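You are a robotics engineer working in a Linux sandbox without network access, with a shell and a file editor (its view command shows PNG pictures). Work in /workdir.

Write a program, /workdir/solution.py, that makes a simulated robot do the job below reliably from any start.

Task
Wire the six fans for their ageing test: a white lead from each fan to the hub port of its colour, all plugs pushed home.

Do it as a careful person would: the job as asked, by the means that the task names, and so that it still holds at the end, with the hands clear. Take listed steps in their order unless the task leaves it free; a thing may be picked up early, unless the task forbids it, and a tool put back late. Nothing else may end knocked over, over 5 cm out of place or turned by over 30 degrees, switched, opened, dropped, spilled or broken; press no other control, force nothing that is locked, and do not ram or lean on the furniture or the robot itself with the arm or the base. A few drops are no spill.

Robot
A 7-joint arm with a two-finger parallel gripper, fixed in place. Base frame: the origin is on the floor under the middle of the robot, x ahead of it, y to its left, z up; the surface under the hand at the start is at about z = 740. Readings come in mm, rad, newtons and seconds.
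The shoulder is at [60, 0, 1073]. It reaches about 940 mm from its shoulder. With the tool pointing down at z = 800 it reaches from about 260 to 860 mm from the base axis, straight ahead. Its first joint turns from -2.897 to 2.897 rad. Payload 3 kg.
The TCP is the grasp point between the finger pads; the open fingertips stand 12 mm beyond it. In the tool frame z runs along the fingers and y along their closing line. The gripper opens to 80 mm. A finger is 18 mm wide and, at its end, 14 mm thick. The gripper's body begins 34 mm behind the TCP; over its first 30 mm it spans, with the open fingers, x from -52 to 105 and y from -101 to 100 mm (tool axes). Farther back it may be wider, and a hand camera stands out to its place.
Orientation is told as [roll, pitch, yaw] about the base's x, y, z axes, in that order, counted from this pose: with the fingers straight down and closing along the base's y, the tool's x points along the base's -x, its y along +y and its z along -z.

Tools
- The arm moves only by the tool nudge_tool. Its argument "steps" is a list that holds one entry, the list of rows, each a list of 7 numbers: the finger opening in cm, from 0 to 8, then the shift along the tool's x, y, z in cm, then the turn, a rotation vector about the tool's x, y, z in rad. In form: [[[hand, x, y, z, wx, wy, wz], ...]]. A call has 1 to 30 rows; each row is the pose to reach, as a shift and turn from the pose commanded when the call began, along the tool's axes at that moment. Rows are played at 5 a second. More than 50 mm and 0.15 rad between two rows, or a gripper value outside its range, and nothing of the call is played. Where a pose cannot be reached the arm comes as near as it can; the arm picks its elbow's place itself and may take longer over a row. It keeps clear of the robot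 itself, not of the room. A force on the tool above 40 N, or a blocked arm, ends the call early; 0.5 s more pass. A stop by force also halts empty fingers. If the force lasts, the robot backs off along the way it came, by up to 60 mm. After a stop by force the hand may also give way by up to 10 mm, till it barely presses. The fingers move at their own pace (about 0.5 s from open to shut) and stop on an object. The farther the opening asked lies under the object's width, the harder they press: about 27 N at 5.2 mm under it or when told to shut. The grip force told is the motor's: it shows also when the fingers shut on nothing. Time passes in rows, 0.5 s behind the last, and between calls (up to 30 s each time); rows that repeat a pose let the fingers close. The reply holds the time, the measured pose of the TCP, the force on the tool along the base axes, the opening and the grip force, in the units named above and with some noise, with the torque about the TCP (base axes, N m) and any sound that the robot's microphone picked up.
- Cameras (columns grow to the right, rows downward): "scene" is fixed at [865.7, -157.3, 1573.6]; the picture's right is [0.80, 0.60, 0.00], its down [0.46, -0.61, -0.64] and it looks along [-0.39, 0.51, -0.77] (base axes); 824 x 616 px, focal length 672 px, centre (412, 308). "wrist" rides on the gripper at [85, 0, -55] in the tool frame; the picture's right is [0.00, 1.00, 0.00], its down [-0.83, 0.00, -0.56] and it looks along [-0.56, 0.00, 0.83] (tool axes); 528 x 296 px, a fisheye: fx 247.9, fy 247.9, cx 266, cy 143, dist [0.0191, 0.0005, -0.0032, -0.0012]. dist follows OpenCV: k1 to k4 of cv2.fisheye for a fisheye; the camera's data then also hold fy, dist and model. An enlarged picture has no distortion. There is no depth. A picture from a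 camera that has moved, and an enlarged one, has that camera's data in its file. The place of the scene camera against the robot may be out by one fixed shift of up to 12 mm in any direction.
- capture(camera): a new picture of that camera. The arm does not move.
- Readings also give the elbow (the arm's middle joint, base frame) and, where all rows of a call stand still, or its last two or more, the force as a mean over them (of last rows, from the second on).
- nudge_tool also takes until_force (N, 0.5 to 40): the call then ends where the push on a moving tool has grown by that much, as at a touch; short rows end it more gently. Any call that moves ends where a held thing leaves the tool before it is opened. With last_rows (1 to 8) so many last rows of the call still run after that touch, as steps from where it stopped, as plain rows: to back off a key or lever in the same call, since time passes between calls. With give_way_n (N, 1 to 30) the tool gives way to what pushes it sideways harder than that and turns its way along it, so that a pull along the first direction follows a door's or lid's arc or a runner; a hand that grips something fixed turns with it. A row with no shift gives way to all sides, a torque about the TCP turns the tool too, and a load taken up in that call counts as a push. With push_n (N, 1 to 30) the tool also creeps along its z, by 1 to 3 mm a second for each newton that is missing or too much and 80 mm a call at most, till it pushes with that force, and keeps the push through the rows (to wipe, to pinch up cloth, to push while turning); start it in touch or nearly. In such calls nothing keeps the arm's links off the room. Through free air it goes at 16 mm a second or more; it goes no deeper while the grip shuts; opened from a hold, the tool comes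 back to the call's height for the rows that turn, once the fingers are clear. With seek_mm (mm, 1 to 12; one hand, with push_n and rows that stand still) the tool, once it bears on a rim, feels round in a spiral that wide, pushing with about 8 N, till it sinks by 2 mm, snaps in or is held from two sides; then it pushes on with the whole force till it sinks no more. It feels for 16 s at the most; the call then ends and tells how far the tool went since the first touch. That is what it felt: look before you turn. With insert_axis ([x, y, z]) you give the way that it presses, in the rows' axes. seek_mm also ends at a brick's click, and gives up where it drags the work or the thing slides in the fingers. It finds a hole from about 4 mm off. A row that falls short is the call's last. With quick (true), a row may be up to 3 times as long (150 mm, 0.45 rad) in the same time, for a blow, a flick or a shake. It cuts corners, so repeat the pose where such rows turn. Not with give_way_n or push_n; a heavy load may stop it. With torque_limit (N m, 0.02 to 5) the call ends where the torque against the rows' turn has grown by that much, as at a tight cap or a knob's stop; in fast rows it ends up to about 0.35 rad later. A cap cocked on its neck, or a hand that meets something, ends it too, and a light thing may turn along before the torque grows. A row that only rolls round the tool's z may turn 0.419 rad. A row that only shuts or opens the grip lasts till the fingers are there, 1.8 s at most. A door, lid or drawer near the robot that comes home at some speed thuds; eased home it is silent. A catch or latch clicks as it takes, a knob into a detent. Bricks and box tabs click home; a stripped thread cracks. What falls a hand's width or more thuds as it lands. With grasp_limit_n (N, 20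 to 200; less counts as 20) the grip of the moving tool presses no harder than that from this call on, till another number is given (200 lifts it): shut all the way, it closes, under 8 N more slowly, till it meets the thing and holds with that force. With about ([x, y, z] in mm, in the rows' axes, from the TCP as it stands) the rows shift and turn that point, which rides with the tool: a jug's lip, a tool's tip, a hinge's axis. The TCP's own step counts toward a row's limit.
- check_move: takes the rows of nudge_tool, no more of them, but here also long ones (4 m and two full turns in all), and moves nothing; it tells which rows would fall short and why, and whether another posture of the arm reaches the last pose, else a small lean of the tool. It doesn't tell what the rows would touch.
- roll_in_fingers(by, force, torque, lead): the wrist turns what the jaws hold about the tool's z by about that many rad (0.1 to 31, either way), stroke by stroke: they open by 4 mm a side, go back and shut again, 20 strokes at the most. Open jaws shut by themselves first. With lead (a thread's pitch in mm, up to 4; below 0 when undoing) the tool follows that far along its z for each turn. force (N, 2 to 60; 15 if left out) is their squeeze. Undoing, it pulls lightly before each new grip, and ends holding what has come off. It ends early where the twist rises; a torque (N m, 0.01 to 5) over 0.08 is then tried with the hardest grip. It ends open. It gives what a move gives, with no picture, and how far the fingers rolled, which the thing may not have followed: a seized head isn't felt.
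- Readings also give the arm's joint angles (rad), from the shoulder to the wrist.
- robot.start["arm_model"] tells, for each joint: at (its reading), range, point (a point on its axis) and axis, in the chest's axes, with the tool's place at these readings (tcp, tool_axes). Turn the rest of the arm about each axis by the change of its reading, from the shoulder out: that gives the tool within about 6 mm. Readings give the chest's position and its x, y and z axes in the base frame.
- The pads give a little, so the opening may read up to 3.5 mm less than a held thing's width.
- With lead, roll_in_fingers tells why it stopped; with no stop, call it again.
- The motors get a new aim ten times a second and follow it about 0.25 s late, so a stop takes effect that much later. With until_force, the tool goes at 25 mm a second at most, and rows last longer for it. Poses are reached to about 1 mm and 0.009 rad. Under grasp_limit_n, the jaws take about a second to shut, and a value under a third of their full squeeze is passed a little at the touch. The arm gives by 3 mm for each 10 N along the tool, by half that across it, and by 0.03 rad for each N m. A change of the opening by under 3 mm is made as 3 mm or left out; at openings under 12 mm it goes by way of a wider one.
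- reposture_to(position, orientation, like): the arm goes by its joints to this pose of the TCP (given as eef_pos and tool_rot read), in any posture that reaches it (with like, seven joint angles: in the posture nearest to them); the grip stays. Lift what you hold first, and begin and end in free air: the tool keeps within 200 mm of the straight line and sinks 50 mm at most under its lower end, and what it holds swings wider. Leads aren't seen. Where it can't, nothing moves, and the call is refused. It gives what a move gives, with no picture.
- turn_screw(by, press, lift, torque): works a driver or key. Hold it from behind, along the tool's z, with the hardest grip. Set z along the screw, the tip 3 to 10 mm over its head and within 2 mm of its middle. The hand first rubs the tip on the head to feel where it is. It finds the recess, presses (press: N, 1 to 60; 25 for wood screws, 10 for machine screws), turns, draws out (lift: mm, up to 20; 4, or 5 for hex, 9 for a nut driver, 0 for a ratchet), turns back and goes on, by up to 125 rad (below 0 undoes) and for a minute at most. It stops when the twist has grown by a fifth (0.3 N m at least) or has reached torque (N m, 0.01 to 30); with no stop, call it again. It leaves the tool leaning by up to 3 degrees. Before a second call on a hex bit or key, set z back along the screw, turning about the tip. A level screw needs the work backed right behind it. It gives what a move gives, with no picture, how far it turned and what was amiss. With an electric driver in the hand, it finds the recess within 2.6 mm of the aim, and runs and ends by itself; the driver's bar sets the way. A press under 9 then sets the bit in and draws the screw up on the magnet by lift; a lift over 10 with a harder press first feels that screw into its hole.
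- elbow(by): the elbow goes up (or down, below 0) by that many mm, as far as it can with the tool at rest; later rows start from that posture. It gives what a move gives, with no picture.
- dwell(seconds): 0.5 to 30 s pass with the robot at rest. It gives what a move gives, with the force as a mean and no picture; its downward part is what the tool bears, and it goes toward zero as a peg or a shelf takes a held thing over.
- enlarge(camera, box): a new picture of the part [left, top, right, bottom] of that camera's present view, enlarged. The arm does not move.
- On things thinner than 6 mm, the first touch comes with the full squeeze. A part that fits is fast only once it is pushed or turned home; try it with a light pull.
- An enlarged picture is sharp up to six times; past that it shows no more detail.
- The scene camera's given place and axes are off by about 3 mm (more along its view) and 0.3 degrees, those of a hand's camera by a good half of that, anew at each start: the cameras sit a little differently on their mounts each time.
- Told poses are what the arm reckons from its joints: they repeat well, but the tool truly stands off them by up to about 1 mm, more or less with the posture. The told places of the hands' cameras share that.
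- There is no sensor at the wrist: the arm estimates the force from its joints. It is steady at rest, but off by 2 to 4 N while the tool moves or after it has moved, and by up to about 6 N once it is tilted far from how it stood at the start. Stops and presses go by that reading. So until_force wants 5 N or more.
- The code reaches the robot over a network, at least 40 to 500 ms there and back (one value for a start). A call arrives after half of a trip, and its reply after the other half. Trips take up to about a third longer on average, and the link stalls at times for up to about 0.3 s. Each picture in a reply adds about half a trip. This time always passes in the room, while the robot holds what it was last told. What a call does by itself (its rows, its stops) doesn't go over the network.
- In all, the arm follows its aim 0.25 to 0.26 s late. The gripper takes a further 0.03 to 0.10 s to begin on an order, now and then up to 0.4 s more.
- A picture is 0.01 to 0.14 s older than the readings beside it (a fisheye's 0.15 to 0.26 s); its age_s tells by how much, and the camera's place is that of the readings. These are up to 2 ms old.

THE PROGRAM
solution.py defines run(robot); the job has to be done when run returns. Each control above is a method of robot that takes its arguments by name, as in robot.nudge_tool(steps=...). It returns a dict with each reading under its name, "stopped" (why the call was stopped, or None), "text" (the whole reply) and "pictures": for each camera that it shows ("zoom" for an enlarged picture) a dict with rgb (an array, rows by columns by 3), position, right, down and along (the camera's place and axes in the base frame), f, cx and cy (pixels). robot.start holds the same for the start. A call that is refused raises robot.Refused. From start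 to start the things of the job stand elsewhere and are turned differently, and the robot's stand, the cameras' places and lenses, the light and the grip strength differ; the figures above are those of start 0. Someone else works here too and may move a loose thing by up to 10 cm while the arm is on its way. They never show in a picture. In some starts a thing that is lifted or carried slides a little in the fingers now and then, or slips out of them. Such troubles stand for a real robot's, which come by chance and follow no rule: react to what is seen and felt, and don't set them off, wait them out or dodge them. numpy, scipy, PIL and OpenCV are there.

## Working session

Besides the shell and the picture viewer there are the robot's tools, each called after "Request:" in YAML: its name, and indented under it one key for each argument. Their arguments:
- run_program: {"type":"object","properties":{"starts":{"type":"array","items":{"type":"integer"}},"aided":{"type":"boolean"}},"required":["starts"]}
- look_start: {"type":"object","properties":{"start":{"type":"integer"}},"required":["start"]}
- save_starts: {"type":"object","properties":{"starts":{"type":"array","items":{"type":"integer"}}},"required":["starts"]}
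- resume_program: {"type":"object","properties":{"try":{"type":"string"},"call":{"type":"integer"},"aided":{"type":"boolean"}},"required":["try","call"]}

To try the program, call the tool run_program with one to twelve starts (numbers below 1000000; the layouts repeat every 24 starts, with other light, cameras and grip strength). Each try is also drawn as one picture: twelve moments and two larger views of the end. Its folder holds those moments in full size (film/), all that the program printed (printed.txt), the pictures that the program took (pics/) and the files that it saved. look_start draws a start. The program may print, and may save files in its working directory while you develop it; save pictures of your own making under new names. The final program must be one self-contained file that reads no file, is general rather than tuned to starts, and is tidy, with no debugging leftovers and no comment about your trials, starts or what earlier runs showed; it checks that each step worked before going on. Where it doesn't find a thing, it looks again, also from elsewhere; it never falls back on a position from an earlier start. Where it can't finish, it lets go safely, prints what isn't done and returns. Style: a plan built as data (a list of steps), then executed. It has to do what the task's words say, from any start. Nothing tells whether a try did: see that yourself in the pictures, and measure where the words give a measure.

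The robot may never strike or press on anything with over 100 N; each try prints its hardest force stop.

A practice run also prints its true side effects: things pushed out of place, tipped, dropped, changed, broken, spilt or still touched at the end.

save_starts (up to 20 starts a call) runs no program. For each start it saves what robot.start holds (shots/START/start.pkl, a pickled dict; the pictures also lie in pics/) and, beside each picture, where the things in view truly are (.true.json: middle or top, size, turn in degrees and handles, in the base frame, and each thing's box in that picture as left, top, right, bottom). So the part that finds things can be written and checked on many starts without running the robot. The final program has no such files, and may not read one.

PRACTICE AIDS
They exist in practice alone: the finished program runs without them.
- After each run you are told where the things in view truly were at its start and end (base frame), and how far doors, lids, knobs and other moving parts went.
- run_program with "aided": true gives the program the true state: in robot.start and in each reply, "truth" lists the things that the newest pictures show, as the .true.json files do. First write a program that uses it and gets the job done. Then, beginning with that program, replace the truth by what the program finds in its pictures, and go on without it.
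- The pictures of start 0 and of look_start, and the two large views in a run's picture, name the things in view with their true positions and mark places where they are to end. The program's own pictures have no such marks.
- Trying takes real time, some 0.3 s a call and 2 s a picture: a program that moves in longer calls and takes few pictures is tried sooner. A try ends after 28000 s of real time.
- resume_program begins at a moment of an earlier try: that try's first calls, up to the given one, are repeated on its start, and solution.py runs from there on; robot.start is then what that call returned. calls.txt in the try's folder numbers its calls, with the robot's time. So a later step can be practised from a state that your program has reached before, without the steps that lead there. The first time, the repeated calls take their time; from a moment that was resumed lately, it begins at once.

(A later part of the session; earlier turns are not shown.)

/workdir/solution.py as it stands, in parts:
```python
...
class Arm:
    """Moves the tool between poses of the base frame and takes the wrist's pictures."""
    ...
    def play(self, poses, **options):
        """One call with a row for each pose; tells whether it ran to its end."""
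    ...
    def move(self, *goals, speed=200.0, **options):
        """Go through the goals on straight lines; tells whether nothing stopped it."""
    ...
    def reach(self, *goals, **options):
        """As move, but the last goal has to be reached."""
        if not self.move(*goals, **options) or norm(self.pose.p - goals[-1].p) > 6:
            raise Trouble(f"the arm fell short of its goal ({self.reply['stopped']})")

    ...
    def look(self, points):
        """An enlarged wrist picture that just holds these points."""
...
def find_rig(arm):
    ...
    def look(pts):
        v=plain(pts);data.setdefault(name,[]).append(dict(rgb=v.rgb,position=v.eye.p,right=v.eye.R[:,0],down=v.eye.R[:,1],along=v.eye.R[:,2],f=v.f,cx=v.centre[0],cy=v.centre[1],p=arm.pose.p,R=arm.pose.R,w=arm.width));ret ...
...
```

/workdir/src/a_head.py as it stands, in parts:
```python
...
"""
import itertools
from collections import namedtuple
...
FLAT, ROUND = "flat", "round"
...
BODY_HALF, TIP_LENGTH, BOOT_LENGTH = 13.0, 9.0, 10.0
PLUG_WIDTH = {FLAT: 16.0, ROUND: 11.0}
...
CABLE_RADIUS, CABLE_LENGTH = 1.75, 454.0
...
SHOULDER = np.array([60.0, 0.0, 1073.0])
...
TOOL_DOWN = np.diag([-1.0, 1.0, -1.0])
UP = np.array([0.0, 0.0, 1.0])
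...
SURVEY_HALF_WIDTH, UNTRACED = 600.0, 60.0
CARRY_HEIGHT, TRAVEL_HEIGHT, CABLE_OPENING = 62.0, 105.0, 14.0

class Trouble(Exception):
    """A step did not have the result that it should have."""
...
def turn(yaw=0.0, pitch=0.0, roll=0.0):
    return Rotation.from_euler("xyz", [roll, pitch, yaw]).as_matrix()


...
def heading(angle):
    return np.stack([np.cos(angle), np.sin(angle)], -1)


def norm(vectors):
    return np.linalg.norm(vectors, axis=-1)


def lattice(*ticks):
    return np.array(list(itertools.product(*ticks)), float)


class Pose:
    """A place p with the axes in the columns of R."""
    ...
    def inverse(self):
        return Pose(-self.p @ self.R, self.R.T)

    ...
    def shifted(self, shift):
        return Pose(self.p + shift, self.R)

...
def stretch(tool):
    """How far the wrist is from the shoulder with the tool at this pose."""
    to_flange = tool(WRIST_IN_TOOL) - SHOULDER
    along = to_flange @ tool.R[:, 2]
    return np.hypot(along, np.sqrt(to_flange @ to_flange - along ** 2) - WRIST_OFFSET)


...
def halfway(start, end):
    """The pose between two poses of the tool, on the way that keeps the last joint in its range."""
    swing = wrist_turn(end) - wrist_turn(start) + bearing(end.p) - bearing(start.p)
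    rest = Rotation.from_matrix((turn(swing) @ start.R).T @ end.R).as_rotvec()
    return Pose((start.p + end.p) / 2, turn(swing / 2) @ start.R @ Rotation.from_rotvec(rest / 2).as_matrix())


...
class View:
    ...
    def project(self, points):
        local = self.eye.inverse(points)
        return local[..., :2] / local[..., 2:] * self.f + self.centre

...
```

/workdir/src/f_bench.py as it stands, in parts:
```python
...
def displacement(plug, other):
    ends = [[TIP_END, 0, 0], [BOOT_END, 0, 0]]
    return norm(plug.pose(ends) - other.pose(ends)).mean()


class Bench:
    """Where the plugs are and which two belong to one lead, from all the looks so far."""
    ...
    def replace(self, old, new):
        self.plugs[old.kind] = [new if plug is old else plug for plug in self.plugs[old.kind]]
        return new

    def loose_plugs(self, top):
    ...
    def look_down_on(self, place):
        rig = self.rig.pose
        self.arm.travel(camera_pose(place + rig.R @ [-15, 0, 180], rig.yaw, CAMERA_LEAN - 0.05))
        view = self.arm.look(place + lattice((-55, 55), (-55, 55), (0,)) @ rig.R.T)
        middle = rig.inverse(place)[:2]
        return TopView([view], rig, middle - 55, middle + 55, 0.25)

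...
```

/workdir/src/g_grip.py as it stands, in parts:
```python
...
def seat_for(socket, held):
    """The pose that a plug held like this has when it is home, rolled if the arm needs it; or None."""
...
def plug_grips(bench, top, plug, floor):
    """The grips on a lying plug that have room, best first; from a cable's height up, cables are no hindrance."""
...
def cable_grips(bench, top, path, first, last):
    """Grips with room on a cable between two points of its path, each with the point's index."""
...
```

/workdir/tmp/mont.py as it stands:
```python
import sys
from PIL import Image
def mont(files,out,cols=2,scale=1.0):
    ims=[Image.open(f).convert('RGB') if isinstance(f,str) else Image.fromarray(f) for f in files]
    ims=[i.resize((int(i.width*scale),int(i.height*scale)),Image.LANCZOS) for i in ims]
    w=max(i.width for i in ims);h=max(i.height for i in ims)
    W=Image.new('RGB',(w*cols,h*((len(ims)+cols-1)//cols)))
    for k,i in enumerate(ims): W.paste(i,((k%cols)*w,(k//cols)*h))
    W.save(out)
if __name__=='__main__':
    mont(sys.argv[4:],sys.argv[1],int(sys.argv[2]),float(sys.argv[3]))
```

```bash
cd /workdir && cat > src/h_steps.py <<'EOF'

# ---------------------------------------------------------------- the steps

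class Worker:
    """Does the single steps; each raises Trouble unless it has worked."""

    def __init__(self, arm, bench):
        self.arm, self.bench, self.rig = arm, bench, bench.rig.pose
        self.plug = self.held = None

    def survey(self, step=None):
        self.bench.survey()

    def lead_for(self, step):
        if step.socket.kind == FLAT:
            leads = [lead for lead in self.bench.leads
                     if not lead.plugs[FLAT].socket and displacement(lead.plugs[FLAT], step.plug) < 30]
        else:
            leads = [lead for lead in self.bench.leads if lead.plugs[FLAT].socket is step.circuit[FLAT]]
        if not leads:
            raise Trouble("the lead is not where it was")
        return min(leads, key=lambda lead: displacement(lead.plugs[FLAT], step.plug))

    def take(self, step):
        """Grip the plug that is meant for the step's socket."""
        lead = self.lead_for(step)
        plug = lead.plugs[step.socket.kind]
        top = self.bench.look_down_on(plug.pose.p)
        seen = [other for other in self.bench.loose_plugs(top)
                if other.kind == plug.kind and displacement(other, plug) < 12]
        if not seen:
            raise Trouble("the plug is not where it was")
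        plug = self.bench.replace(plug, seen[0])
        others = [other.path for other in self.bench.leads if other is not lead]
        crossed = any((abs(plug.pose.inverse(path)[:, :2]) < (17, PLUG_WIDTH[plug.kind] / 2)).all(1).any()
                      for path in others)
        for floor in (0.8,) if crossed else (0.8, 3.8):
            for grip in plug_grips(self.bench, top, plug, floor):
                if seat_for(step.socket, grip.held):
                    self.shut_on(grip, PLUG_WIDTH[plug.kind])
                    self.plug = plug
                    return
        self.tow(lead, plug)
        raise Trouble("the plug first had to be drawn clear")

    def shut_on(self, grip, width):
        arm = self.arm
        arm.opening = grip.opening
        arm.travel(grip.tool.shifted(22 * UP))
        arm.move(grip.tool.shifted(4 * UP), speed=25, until_force=8)
        if not arm.reply["stopped"]:
            arm.move(grip.tool, speed=8, until_force=8)
        if arm.pose.p[2] > grip.tool.p[2] + 4:
            raise Trouble("the fingers came down on something")
        arm.grip(0.0)
        if not width - 2.5 < arm.width < width + 1.2:
            raise Trouble(f"the fingers shut to {arm.width:.1f} mm on what should be {width} mm wide")
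        self.held = grip.held

    def tow(self, lead, plug):
        """Draw a plug by its cable to the nearest place along it where the fingers have room."""
        path = lead.path if plug.kind == FLAT else lead.path[::-1]
        for index, grip in cable_grips(self.bench, self.bench.top, path, 3, 50):
            self.shut_on(grip, 2 * CABLE_RADIUS)
            pull = (path[index] - plug.pose.p) * [1, 1, 0]
            pull *= min(norm(pull) + 15, 110) / norm(pull)
            self.arm.reach(grip.tool.shifted(6 * UP), grip.tool.shifted(pull + 6 * UP), speed=60)
            self.bench.replace(plug, plug._replace(pose=plug.pose.shifted(pull)))
            return
        raise Trouble("the fingers have no room at the plug or along its cable")

    def bring(self, *poses, **options):
        """Move what is held through these poses."""
        self.arm.reach(*(pose @ self.held.inverse for pose in poses), **options)

    def at_height(self, pose, height):
        return pose.shifted((self.rig.p[2] + height - pose.p[2]) * UP)

    def carry(self, step):
        """Bring the plug, over those that are in already, to just before its socket."""
        lying = self.arm.aim @ self.held
        drawn_back = lying.shifted(-max(self.rig.inverse(lying.p)[0] + 65, 0) * self.rig.R[:, 0])
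        before = seat_for(step.socket, self.held) @ Pose([-TIP_LENGTH - STAND_OFF, 0, 0])
        start, end = (self.at_height(pose, CARRY_HEIGHT) for pose in (drawn_back, before @ Pose([-25, 0, 0])))
        middle = halfway(start @ self.held.inverse, end @ self.held.inverse) @ self.held
        self.bring(self.at_height(lying, 18), self.at_height(drawn_back, 24), start, middle, end, before,
                   speed=120)

    def push_home(self, step):
        """Feel the plug into its socket and push till it snaps in."""
        arm = self.arm
        arm.look((arm.aim @ self.held)(lattice((-26, 40), (-16, 16), (-6, 6))))
        seat = seat_for(step.socket, self.held)
        arm.move(seat @ self.held.inverse, speed=15, until_force=8)
        heard = arm.reply["text"]
        arm.play([arm.aim] * 10, push_n=25, seek_mm=4, insert_axis=(seat.R[:, 0] @ arm.aim.R).tolist())
        if "snap" not in heard + arm.reply["text"]:
            raise Trouble("the plug did not snap in")
        self.bench.replace(self.plug, Plug(self.plug.kind, seat, 1.0, step.socket))
        self.plug = self.held = None

    def let_go(self, step=None):
        """Lay down whatever is still held, open the fingers and lift them off."""
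        arm = self.arm
        if self.held and arm.width > 1.5:
            now = arm.aim @ self.held
            clear = now.shifted(-max(self.rig.inverse(now.p)[0] + 90, 0) * self.rig.R[:, 0])
            clear = Pose(clear.p, turn(clear.yaw))
            arm.move(clear @ self.held.inverse, speed=80)
            arm.move(self.at_height(clear, 8) @ self.held.inverse, speed=25, until_force=8)
            if self.plug:
                self.bench.replace(self.plug, self.plug._replace(pose=arm.pose @ self.held))
        self.plug = self.held = None
        if arm.opening == 0:
            arm.grip(max(arm.width + 8, CABLE_OPENING))
        arm.move(arm.aim.shifted(45 * UP), speed=100)

    def check_seat(self, step):
        self.arm.look(step.socket.pose(lattice((-40, 5), (-20, 20), (-6, 6))))


# ---------------------------------------------------------------- the plan

Step = namedtuple("Step", "action circuit socket plug")


def hanging_cable(circuit):
    """About where the cable of a wired circuit will lie."""
    port, fan = (circuit[kind].pose([BOOT_END - BODY_HALF, 0, 0]) for kind in (FLAT, ROUND))
    depth = 0.46 * np.sqrt(max(CABLE_LENGTH ** 2 - norm(port - fan) ** 2, 0))
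    along, out = heading(np.linspace(0, np.pi, 40)).T
    return (port + fan) / 2 + np.outer(along, port - fan) / 2 - np.outer(out, depth * circuit[FLAT].pose.R[:, 0])


def hindrance(cable, lead):
    """How much a cable that runs like this is in the way of taking the lead's plugs."""
    gaps = np.array([norm((cable - plug.pose.p)[:, :2]).min(initial=np.inf) for plug in lead.plugs.values()])
    return np.clip(1 - gaps / 45, 0, 1).sum()


def share_out(leads, circuits):
    """Leads paired with circuits, in the order in which they travel least and hinder each other least."""
    travel = [[sum(norm(lead.plugs[kind].pose.p - circuit[kind].pose.p) ** 2 for kind in circuit) / 100 ** 2
               for circuit in circuits] for lead in leads]
    covered = np.array([[10 * hindrance(hanging_cable(circuit), lead) for lead in leads] for circuit in circuits])
    blocked = np.array([[20 * hindrance(other.path, lead) for other in leads] for lead in leads])

    @functools.lru_cache(maxsize=None)
    def best(free, unwired):
        choices = []
        for lead, circuit in itertools.product(free, unwired):
            rest = list(free - {lead})
            cost, order = best(free - {lead}, unwired - {circuit})
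            cost += travel[lead][circuit] + covered[circuit, rest].sum() + blocked[lead, rest].sum()
            choices.append((cost, [(lead, circuit)] + order))
        return min(choices, default=(0.0, []))

    _, order = best(frozenset(range(len(leads))), frozenset(range(len(circuits))))
    return [(leads[lead], circuits[circuit]) for lead, circuit in order]


def make_plan(bench):
    """The steps that are still to do, half-wired leads first."""
    seated = bench.seated
    begun = [(lead, circuit) for lead in bench.leads for circuit in bench.rig.circuits
             if lead.plugs[FLAT].socket is circuit[FLAT]]
    new = share_out([lead for lead in bench.leads if not lead.plugs[FLAT].socket],
                    [circuit for circuit in bench.rig.circuits if circuit[FLAT] not in seated])
    actions = Worker.take, Worker.carry, Worker.push_home, Worker.let_go, Worker.check_seat, Worker.survey
    return [Step(action, circuit, circuit[kind], lead.plugs[FLAT])
            for lead, circuit in begun + new
            for kind in (FLAT, ROUND) if circuit[kind] not in seated
            for action in actions]


def run(robot):
    arm = Arm(robot)
    rig = find_rig(arm)
    arm.table = rig.pose.p[2]
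    bench = Bench(arm, rig)
    worker = Worker(arm, bench)
    for _ in range(MOST_PLANS):
        worker.survey()
        try:
            for step in make_plan(bench):
                step.action(worker, step)
        except Trouble as trouble:
            print(f"Planning anew: {trouble}.")
            worker.let_go()
        if len(bench.seated) == 2 * len(rig.circuits):
            break
    print(len(bench.seated), "plugs are home")
EOF
sed -i 's/^CARRY_HEIGHT, TRAVEL_HEIGHT, CABLE_OPENING = 62.0, 105.0, 14.0/CARRY_HEIGHT, TRAVEL_HEIGHT, CABLE_OPENING, STAND_OFF = 62.0, 105.0, 14.0, 12.0\nMOST_PLANS = 8/' src/a_head.py
sed -i 's/^import itertools/import functools\nimport itertools/' src/a_head.py
cat > src/z_debug.py <<'EOF'


# ---- development logging
import pickle, time, traceback, re
_run = run
def run(robot):
    log = open('log.txt', 'w'); t0 = time.time(); S = dict(ctx='rig', n=0, arm=None, bench=None, step=None); events = []; short = []
    def say(*a):
        print('%4d %5.0f' % (time.time() - t0, S['arm'].reply['time_s'] if S['arm'] else 0), *a, file=log, flush=True)
    np.set_printoptions(linewidth=200, suppress=True, precision=1)
    def loc(pose):
        r = S['bench'].rig.pose.inverse @ pose
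        return '%s %s' % (r.p.round(1), np.degrees(Rotation.from_matrix(r.R).as_euler('xyz')).round(1))
    calls = [0]
    class Proxy:
        def __getattr__(self, k):
            v = getattr(robot, k)
            if k in ('start', 'Refused'): return v
            def f(**kw):
                calls[0] += 1
                r = v(**kw)
                if r.get('truth'): S['truth'] = r['truth']
                return r
            return f
    def hook(cls, name, before=None, after=None):
        f = getattr(cls, name)
        def g(self, *a, **k):
            if before: before(self, *a, **k)
            try: r = f(self, *a, **k)
            except Trouble as e:
                if not getattr(e, 'told', 0): say('TROUBLE', name, e); e.told = 1
                raise
            if after: after(self, r, *a, **k)
            return r
        setattr(cls, name, g)
    def ainit(self, r, *a): S['arm'] = self
    hook(Arm, '__init__', after=ainit)
    def binit(self, r, arm, rig):
        S['bench'] = self
        say('rig', rig.pose.p, round(np.degrees(rig.pose.yaw), 2), 'cam', arm.camera_error, 'shoulder', rig.pose.inverse(SHOULDER))
        for c in rig.circuits: say(c[FLAT].colour, rig.pose.inverse(c[FLAT].pose.p), rig.pose.inverse(c[ROUND].pose.p))
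        events.append(dict(ev='rig', pose=(rig.pose.p, rig.pose.R), circ=[{k: (s.colour, s.pose.p) for k, s in c.items()} for c in rig.circuits]))
    hook(Bench, '__init__', after=binit)
    def looked(self, v, pts):
        w = S.get('worker'); st = S['step']
        events.append(dict(ev='look', ctx=S['ctx'], n=S['n'], call=calls[0], png=cv2.imencode('.png', v.rgb)[1], position=v.eye.p, right=v.eye.R[:, 0], down=v.eye.R[:, 1], along=v.eye.R[:, 2], f=v.f, cx=v.centre[0], cy=v.centre[1],
                           tool=(self.pose.p, self.pose.R), w=self.width, held=(w.held.p, w.held.R) if w and w.held else None, truth=S.pop('truth', None),
                           socket=(st.socket.kind, st.socket.colour, st.socket.pose.p) if st and st.socket else None))
    hook(Arm, 'look', after=looked)
    def played(self, ok, poses, **o):
        r = self.reply; extra = [l for l in r['text'].split('\n') if l.startswith(('heard', 'the tool went', 'stopped'))]
        if S['bench'] and (o or extra or self.opening == 0):
            w = S.get('worker'); R = S['bench'].rig.pose
            what = ('plug ' + loc(self.pose @ w.held)) if w and w.held else 'tcp ' + loc(self.pose @ Pose(R=TOOL_DOWN))
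            say('   c%d' % calls[0], ','.join(o)[:11], what, 'miss', (self.pose.p - poses[-1].p) @ R.R, 'F', np.array(r['ft_force']) @ R.R, 'w', self.width, r['grasp_force'], ' | '.join(e[:70] for e in extra))
    hook(Arm, 'play', after=played)
    def surveyed(self, r, *a):
        top = self.top; im = np.repeat(np.clip(top.white * 200, 0, 255).astype(np.uint8)[..., None], 3, 2)
        cols = [(255, 60, 60), (60, 255, 60), (80, 140, 255), (255, 255, 0), (255, 0, 255), (0, 255, 255)]
        for lead, col in zip(sorted(self.leads, key=lambda l: l.plugs[FLAT].pose.p @ self.rig.pose.R[:, 1]), cols):
            if len(lead.path): cv2.polylines(im, [top.project(lead.path).astype(np.int32)], False, col, 3)
            for p in lead.plugs.values(): cv2.circle(im, tuple(int(c) for c in top.project(p.pose.p)), 12, col, -1)
        im = cv2.resize(np.ascontiguousarray(np.rot90(im)), None, fx=.5, fy=.5, interpolation=cv2.INTER_AREA)
        cv2.putText(im, str(S['n']), (20, 510), 0, 1.5, (255, 255, 0), 2)
        cv2.imwrite('survey%02d.png' % S['n'], im[..., ::-1])
        say('survey', S['n'], [len(v) for v in self.plugs.values()], 'sure', [round(l.certainty) for l in self.leads], 'len', [4 * len(l.path) for l in self.leads])
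        events.append(dict(ev='survey', n=S['n'], plugs=[(p.kind, p.pose.p, p.pose.R, p.match, bool(p.socket)) for v in self.plugs.values() for p in v]))
    def presurvey(self, *a): S['ctx'] = 'survey'; S['n'] += 1
    hook(Bench, 'survey', presurvey, surveyed)
    for name in [n for n in vars(Worker) if n not in ('__init__', 'survey', 'lead_for', 'bring', 'at_height', 'shut_on') and callable(getattr(Worker, n))]:
        def before(self, *a, name=name, **k):
            S['ctx'] = name; S['worker'] = self
            if a and isinstance(a[0], Step): S['step'] = a[0]
            st = S['step']; say(name, *((st.socket.kind, st.socket.colour, S['bench'].rig.pose.inverse(st.socket.pose.p)) if st and st.socket and name == 'take' else ()))
        hook(Worker, name, before)
    hook(Worker, 'shut_on', lambda self, grip, width, **k: say('  grip', loc(grip.tool @ Pose(R=TOOL_DOWN)), 'open %.1f' % grip.opening, 'stretch %.0f' % stretch(grip.tool)))
    globals()['say'] = say; globals()['loc'] = loc
    try: _run(Proxy())
    except Exception: print(traceback.format_exc()[-900:]); say(traceback.format_exc())
    pickle.dump(events, open('data.pkl', 'wb'))
    print('real %.0f s, %d calls' % (time.time() - t0, calls[0]))
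EOF
cat src/[a-z]_*.py > solution.py && python -c "import solution"
```

```text
(no output)
```

Request:
run_program:
  starts: [0,4,5,20]
  aided: true

```text
start 0: the program ran to its end; ended at 287 s after 249 calls; force stops 0; side effects: none; picture: runs/009_start0/film.png
truly, at the start (base frame, mm): test lead middle [269.0, 569.0, 742.0]; flat plug middle [352.0, 685.0, 744.0], turned -53.0 degrees; round plug middle [403.0, 618.0, 745.0], turned -53.0 degrees; test lead middle [329.0, 487.0, 742.0]; flat plug middle [428.0, 590.0, 744.0], turned -61.0 degrees; round plug middle [468.0, 516.0, 745.0], turned -61.0 degrees; test lead middle [441.0, 401.0, 743.0]; flat plug middle [559.0, 505.0, 744.0], turned -56.0 degrees; round plug middle [571.0, 402.0, 746.0], turned -62.0 degrees; test lead middle [460.0, 296.0, 742.0]; flat plug middle [510.0, 419.0, 744.0], turned -60.0 degrees; round plug middle [589.0, 372.0, 745.0], turned -41.0 degrees; test lead middle [451.0, 159.0, 736.0]; flat plug middle [533.0, 275.0, 744.0], turned -51.0 degrees; round plug middle [584.0, 209.0, 746.0], turned -53.0 degrees; test lead middle [645.0, 155.0, 742.0]
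truly, at the end (base frame, mm): test lead middle [269.0, 569.0, 742.0]; flat plug middle [352.0, 685.0, 744.0], turned -53.0 degrees; round plug middle [403.0, 618.0, 745.0], turned -53.0 degrees; test lead middle [328.0, 488.0, 742.0]; flat plug middle [428.0, 590.0, 744.0], turned -61.0 degrees; round plug middle [468.0, 516.0, 745.0], turned -61.0 degrees; test lead middle [434.0, 458.0, 746.0]; flat plug middle [559.0, 507.0, 744.0], turned -63.0 degrees; round plug middle [561.0, 485.0, 746.0], turned -92.0 degrees; test lead middle [438.0, 515.0, 764.0]; flat plug middle [594.0, 487.0, 782.0], turned -45.0 degrees; round plug middle [399.0, 682.0, 782.0], turned -45.0 degrees; test lead middle [450.0, 163.0, 736.0]; flat plug middle [532.0, 276.0, 744.0], turned -52.0 degrees; round plug middle [537.0, 253.0, 746.0], turned -21.0 degrees; test lead middle [684.0, 232.0, 760.0]
Planning anew: the fingers came down on something.
Planning anew: the fingers came down on something.
Planning anew: the fingers came down on something.
Planning anew: the fingers came down on something.
Planning anew: the fingers came down on something.
Planning anew: the fingers came down on something.
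Planning anew: the fingers came down on something.
Planning anew: the fingers came down on something.
4 plugs are home
real 327 s, 249 calls

start 4: the program ran to its end; ended at 699 s after 471 calls; force stops 0; side effects: age lead2 b is still touched; picture: runs/009_start4/film.png
truly, at the start (base frame, mm): test lead middle [170.0, 378.0, 742.0]; flat plug middle [246.0, 499.0, 744.0], turned -49.0 degrees; round plug middle [301.0, 436.0, 745.0], turned -49.0 degrees; test lead middle [320.0, 410.0, 743.0]; flat plug middle [356.0, 548.0, 744.0], turned -32.0 degrees; round plug middle [428.0, 503.0, 745.0], turned -32.0 degrees; test lead middle [304.0, 313.0, 743.0]; flat plug middle [414.0, 404.0, 745.0], turned -66.0 degrees; round plug middle [447.0, 325.0, 745.0], turned -69.0 degrees; test lead middle [435.0, 265.0, 742.0]; flat plug middle [487.0, 398.0, 744.0], turned -38.0 degrees; round plug middle [553.0, 345.0, 745.0], turned -39.0 degrees; test lead middle [402.0, 133.0, 743.0]; flat plug middle [500.0, 233.0, 745.0], turned -60.0 degrees; round plug middle [545.0, 161.0, 745.0], turned -64.0 degrees; test lead middle [589.0, -38.0, 742.0]
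truly, at the end (base frame, mm): test lead middle [278.0, 402.0, 759.0]; flat plug middle [343.0, 254.0, 745.0], turned -137.0 degrees; round plug middle [328.0, 611.0, 782.0], turned -44.0 degrees; test lead middle [593.0, 281.0, 760.0]; flat plug middle [486.0, 235.0, 747.0], turned 34.0 degrees; test lead middle [447.0, 358.0, 775.0]; flat plug middle [574.0, 365.0, 783.0], turned -45.0 degrees; round plug middle [327.0, 498.0, 791.0], turned 33.0 degrees; test lead middle [586.0, 234.0, 764.0]; flat plug middle [625.0, 314.0, 782.0], turned -44.0 degrees; test lead middle [518.0, 244.0, 755.0]; flat plug middle [548.0, 391.0, 782.0], turned -46.0 degrees; test lead middle [612.0, 161.0, 760.0]; flat plug middle [600.0, 339.0, 782.0], turned -44.0 degrees
Planning anew: the plug did not snap in.
Planning anew: the plug did not snap in.
Planning anew: the plug did not snap in.
Planning anew: the plug is not where it was.
Planning anew: the fingers came down on something.
Planning anew: the fingers came down on something.
Planning anew: the plug first had to be drawn clear.
Planning anew: the plug did not snap in.
11 plugs are home
real 2704 s, 471 calls

start 5: the program ran to its end; ended at 409 s after 337 calls; force stops 1, the hardest at 80 N; side effects: none; picture: runs/009_start5/film.png
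truly, at the start (base frame, mm): test lead middle [381.0, 438.0, 742.0]; flat plug middle [425.0, 573.0, 744.0], turned -35.0 degrees; round plug middle [494.0, 525.0, 745.0], turned -35.0 degrees; test lead middle [439.0, 317.0, 743.0]; flat plug middle [478.0, 455.0, 745.0], turned -37.0 degrees; round plug middle [555.0, 404.0, 745.0], turned -36.0 degrees; test lead middle [433.0, 329.0, 744.0]; flat plug middle [527.0, 435.0, 744.0], turned -62.0 degrees; round plug middle [573.0, 360.0, 746.0], turned -56.0 degrees; test lead middle [558.0, 227.0, 742.0]; flat plug middle [631.0, 350.0, 744.0], turned -48.0 degrees; round plug middle [688.0, 288.0, 745.0], turned -48.0 degrees; test lead middle [597.0, 118.0, 743.0]; flat plug middle [631.0, 257.0, 745.0], turned -31.0 degrees; round plug middle [704.0, 214.0, 745.0], turned -31.0 degrees; test lead middle [688.0, 21.0, 742.0]
truly, at the end (base frame, mm): test lead middle [500.0, 422.0, 760.0]; flat plug middle [680.0, 400.0, 782.0], turned -45.0 degrees; round plug middle [491.0, 590.0, 782.0], turned 135.0 degrees; test lead middle [352.0, 595.0, 743.0]; flat plug middle [499.0, 573.0, 744.0], turned -112.0 degrees; round plug middle [424.0, 646.0, 746.0], turned -37.0 degrees; test lead middle [434.0, 328.0, 742.0]; flat plug middle [527.0, 435.0, 744.0], turned -63.0 degrees; round plug middle [575.0, 360.0, 746.0], turned -54.0 degrees; test lead middle [676.0, 278.0, 759.0]; flat plug middle [731.0, 349.0, 781.0], turned -46.0 degrees; round plug middle [844.0, 236.0, 782.0], turned -46.0 degrees; test lead middle [508.0, 446.0, 762.0]; flat plug middle [627.0, 331.0, 745.0], turned -101.0 degrees; round plug middle [434.0, 646.0, 782.0], turned -44.0 degrees; test lead middle [595.0, 124.0, 742.0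]
Planning anew: the plug did not snap in.
Planning anew: the plug is not where it was.
Planning anew: the plug did not snap in.
Planning anew: the fingers came down on something.
Planning anew: the plug first had to be drawn clear.
Planning anew: the plug did not snap in.
Planning anew: the fingers came down on something.
Planning anew: the plug first had to be drawn clear.
6 plugs are home
real 616 s, 337 calls

start 20: the program ran to its end; ended at 556 s after 403 calls; force stops 0; side effects: none; picture: runs/009_start20/film.png
truly, at the start (base frame, mm): test lead middle [400.0, 154.0, 742.0]; flat plug middle [518.0, 234.0, 744.0], turned -73.0 degrees; round plug middle [543.0, 154.0, 745.0], turned -73.0 degrees; test lead middle [475.0, 121.0, 745.0]; flat plug middle [615.0, 113.0, 744.0], turned -110.0 degrees; round plug middle [587.0, 34.0, 745.0], turned -110.0 degrees; test lead middle [474.0, -96.0, 743.0]; flat plug middle [592.0, -17.0, 744.0], turned -72.0 degrees; round plug middle [617.0, -96.0, 746.0], turned -81.0 degrees; test lead middle [504.0, -130.0, 742.0]; flat plug middle [646.0, -137.0, 744.0], turned -110.0 degrees; round plug middle [617.0, -216.0, 745.0], turned -110.0 degrees; test lead middle [399.0, -305.0, 742.0]; flat plug middle [541.0, -286.0, 744.0], turned -99.0 degrees; round plug middle [527.0, -369.0, 745.0], turned -99.0 degrees; test lead middle [410.0, -495.0, 742.0]
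truly, at the end (base frame, mm): test lead middle [548.0, 51.0, 775.0]; flat plug middle [664.0, -76.0, 782.0], turned -90.0 degrees; round plug middle [664.0, 200.0, 783.0], turned 94.0 degrees; test lead middle [554.0, 33.0, 762.0]; flat plug middle [664.0, -40.0, 783.0], turned -91.0 degrees; round plug middle [664.0, 40.0, 782.0], turned -88.0 degrees; test lead middle [558.0, -202.0, 766.0]; flat plug middle [664.0, -112.0, 782.0], turned 90.0 degrees; round plug middle [664.0, -300.0, 783.0], turned 92.0 degrees; test lead middle [561.0, -19.0, 770.0]; flat plug middle [664.0, -148.0, 782.0], turned -90.0 degrees; round plug middle [664.0, 120.0, 782.0], turned -89.0 degrees; test lead middle [534.0, -300.0, 757.0]; flat plug middle [664.0, -220.0, 782.0], turned -90.0 degrees; round plug middle [664.0, -380.0, 782.0], turned -91.0 degrees; test lead middle [547.0, -322.0, 762.0]
Planning anew: the plug did not snap in.
Planning anew: the plug first had to be drawn clear.
Planning anew: the plug first had to be drawn clear.
12 plugs are home
real 838 s, 403 calls
```

```bash
cd /workdir; cut -c1-230 runs/009_start0/log.txt | head -42; grep -n -B4 -A3 "force on the tool [^c]\|limit\|blocked" runs/009_start5/log.txt | cut -c1-250 | head -30; python tmp/mont.py tmp/a.png 3 0.55 runs/009_start5/survey*.png
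```

```text
  12    15 rig [637.6 454.3 741.5] 45.17 cam [ 0.5 -1.3 -1.2] shoulder [-729.4   89.3  331.5]
  12    15 orange [ -0.  -53.9  42. ] [  -0.5 -329.9   42. ]
  12    15 yellow [  0. -90.  42.] [  -0.5 -249.9   42. ]
  12    15 blue [-0.  18.1 42. ] [  -0.5 -169.9   42. ]
  12    15 pink [ 0. 90. 42.] [  0.5 170.2  42. ]
  12    15 green [  0.1 -18.1  42. ] [  0.5 250.1  42. ]
  12    15 purple [-0.1 53.9 42. ] [  0.5 330.3  42. ]
  27    18 survey 1 [6, 6] sure [68, 85, 86, 86, 82, 68] len [460, 460, 460, 460, 456, 432]
  27    18 take flat purple [-0.1 53.9 42. ]
  31    27   grip [-120.7   67.    13.6] [ 0.  -5.7 -5.8] open 31.1 stretch 515
  32    30    c28 until_force tcp [-120.    66.7   17.2] [-0.1 -5.7 -5.5] miss [ 0.7 -0.3 -0.4] F [-0.4  0.1  0.4] w 30.9 0.1 
  32    32    c29 until_force tcp [-120.5   66.9   13.8] [-0.1 -5.7 -5.5] miss [ 0.1 -0.1  0.2] F [0.6 0.3 0.1] w 30.9 0.1 
  34    33    c30  tcp [-120.6   66.8   14.2] [-0.1 -5.7 -6. ] miss [ 0.  -0.2  0.5] F [0.6 0.4 1. ] w 15.0 27.0 
  34    33 carry
  38    36    c31  plug [-33.9  53.5  42.2] [ 0.2 -0.3 -0.2] miss [ 0.1 -0.5  0.2] F [-1.3  0.4  0.6] w 15.0 26.8 
  38    36 push_home
  38    36    c32  plug [-34.4  53.5  41.8] [ 0.2 -0.3 -0.2] miss [-0.4 -0.4 -0.2] F [-0.6  0.4  0.1] w 15.0 27.2 
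  43    39    c34 until_force plug [-19.7  54.1  42. ] [ 0.2 -0.2 -0.2] miss [-6.7  0.1  0. ] F [-2.3  0.3  0.3] w 15.0 27.0 stopped in row 8: the force on the tool changed by as much as was aske
  48    43    c35 push_n,seek plug [-12.9  54.   43. ] [ 0.4  2.3 -0.2] miss [ 7.3 -0.1  1. ] F [-2.5 -1.   2.1] w 15.0 26.4 the tool went since the first touch: [4.9, 5.2, 0.9] | heard: snap | stopped in row 10: it sank and bears
  48    43 let_go
  49    46 check_seat
  62    50 survey 2 [6, 6] sure [93, 113, 113, 93, 108, 108] len [468, 460, 460, 460, 460, 432]
  62    50 take round purple [  0.5 330.3  42. ]
  66    59   grip [-100.2  -24.9   13.6] [ 0.  -5.7  7.3] open 23.0 stretch 546
  67    62    c54 until_force tcp [-99.7 -24.8  17.3] [ 0.2 -5.6  7.4] miss [ 0.5  0.2 -0.3] F [-0.5  0.9 -0.5] w 23.1 0.0 
  68    63    c55 until_force tcp [-99.9 -24.7  13.8] [ 0.2 -5.6  7.4] miss [0.3 0.2 0.2] F [-0.4  0.2  1.2] w 23.1 0.0 
  69    64    c56  tcp [-99.9 -24.7  13.8] [ 0.2 -5.6  7.4] miss [0.3 0.2 0.1] F [-0.5  0.2  1.1] w 9.6 26.8 
  69    64 carry
  77    70    c57  plug [-33.2 329.6  40. ] [-0.1  0.1  0.1] miss [ 0.3 -0.7 -2. ] F [-0.4 -0.1  0.3] w 9.6 26.5 
  77    70 push_home
  79    70    c58  plug [-33.2 329.7  40.5] [-0.1 -0.1  0.1] miss [ 0.2 -0.5 -1.2] F [-0.4  0.1  0.6] w 9.6 27.0 
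  85    72    c60 until_force plug [-20.3 330.   41.6] [ 0.  -0.2  0.1] miss [-7.8 -0.3 -0.4] F [-1.7 -0.3  1.6] w 9.6 26.9 stopped in row 6: the force on the tool changed by as much as was aske
  90    76    c61 push_n,seek plug [-10.9 330.3  42.2] [-0.7  2.8 -0.3] miss [9.8 0.5 0.8] F [-0.9  0.4 -0.1] w 9.6 26.8 the tool went since the first touch: [5.5, 5.8, 0.8] | heard: snap | stopped in row 10: it sank and bears aga
  90    76 let_go
  91    80 check_seat
 107    85 survey 3 [6, 6] sure [27, 106, 36, 27, 106, 81] len [484, 460, 460, 456, 432, 460]
 107    85 take flat orange [ -0.  -53.9  42. ]
 111    95   grip [ -73.3 -232.8   13.6] [  0.   -5.7 -25.4] open 28.1 stretch 634
 113    99    c80 until_force tcp [ -72.7 -233.4   17.2] [ -0.1  -5.9 -25.3] miss [ 0.6 -0.6 -0.4] F [-0.4  0.4  0.2] w 28.5 0.1 
 113   100    c81 until_force tcp [ -72.6 -232.5   12.9] [ -0.1  -5.9 -25.3] miss [ 0.6  0.3 -0.7] F [-0.9 -0.1 -0.1] w 28.5 0.0 
 114   101    c82  tcp [ -72.6 -232.5   13. ] [ -0.1  -6.  -25.3] miss [ 0.5  0.2 -0.5] F [0.5 0.6 0.6] w 15.3 27.2 
 114   101 carry
85- 234   191    c161  plug [-34.5 330.3  42.2] [ 0.2 -0.1  0.2] miss [0.  0.3 0.2] F [-0.   0.4  0.8] w 10.3 29.4 heard: pop
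86- 234   191 push_home
87- 236   192    c162  plug [-34.8 330.   41.6] [0.2 0.1 0.2] miss [-0.3 -0.  -0.4] F [-0.1  0.7  0.5] w 10.3 28.6 
88- 241   194    c164 until_force plug [-20.7 330.2  40.9] [0.1 0.1 0.2] miss [-7.1  0.2 -1.1] F [-2.7 -0.  -0.2] w 10.1 28.5 stopped in row 8: the force on the tool changed by as much as was aske
89: 260   202    c165 push_n,seek plug [-21.8 323.   45.3] [-1.   1.3 -0.9] miss [-0.9 -6.9  4.5] F [-1.   0.4  3. ] w 0.0 21.9 the tool went since the first touch: [4.1, -5.5, 4.6] | stopped in row 10: the force on the tool passed its limit at 80 N 
90- 260   202 TROUBLE push_home the plug did not snap in
91- 260   202 let_go
92- 275   208 survey 7 [6, 6] sure [45, 62, 40, 40, 57, 45] len [488, 476, 0, 456, 456, 456]
```

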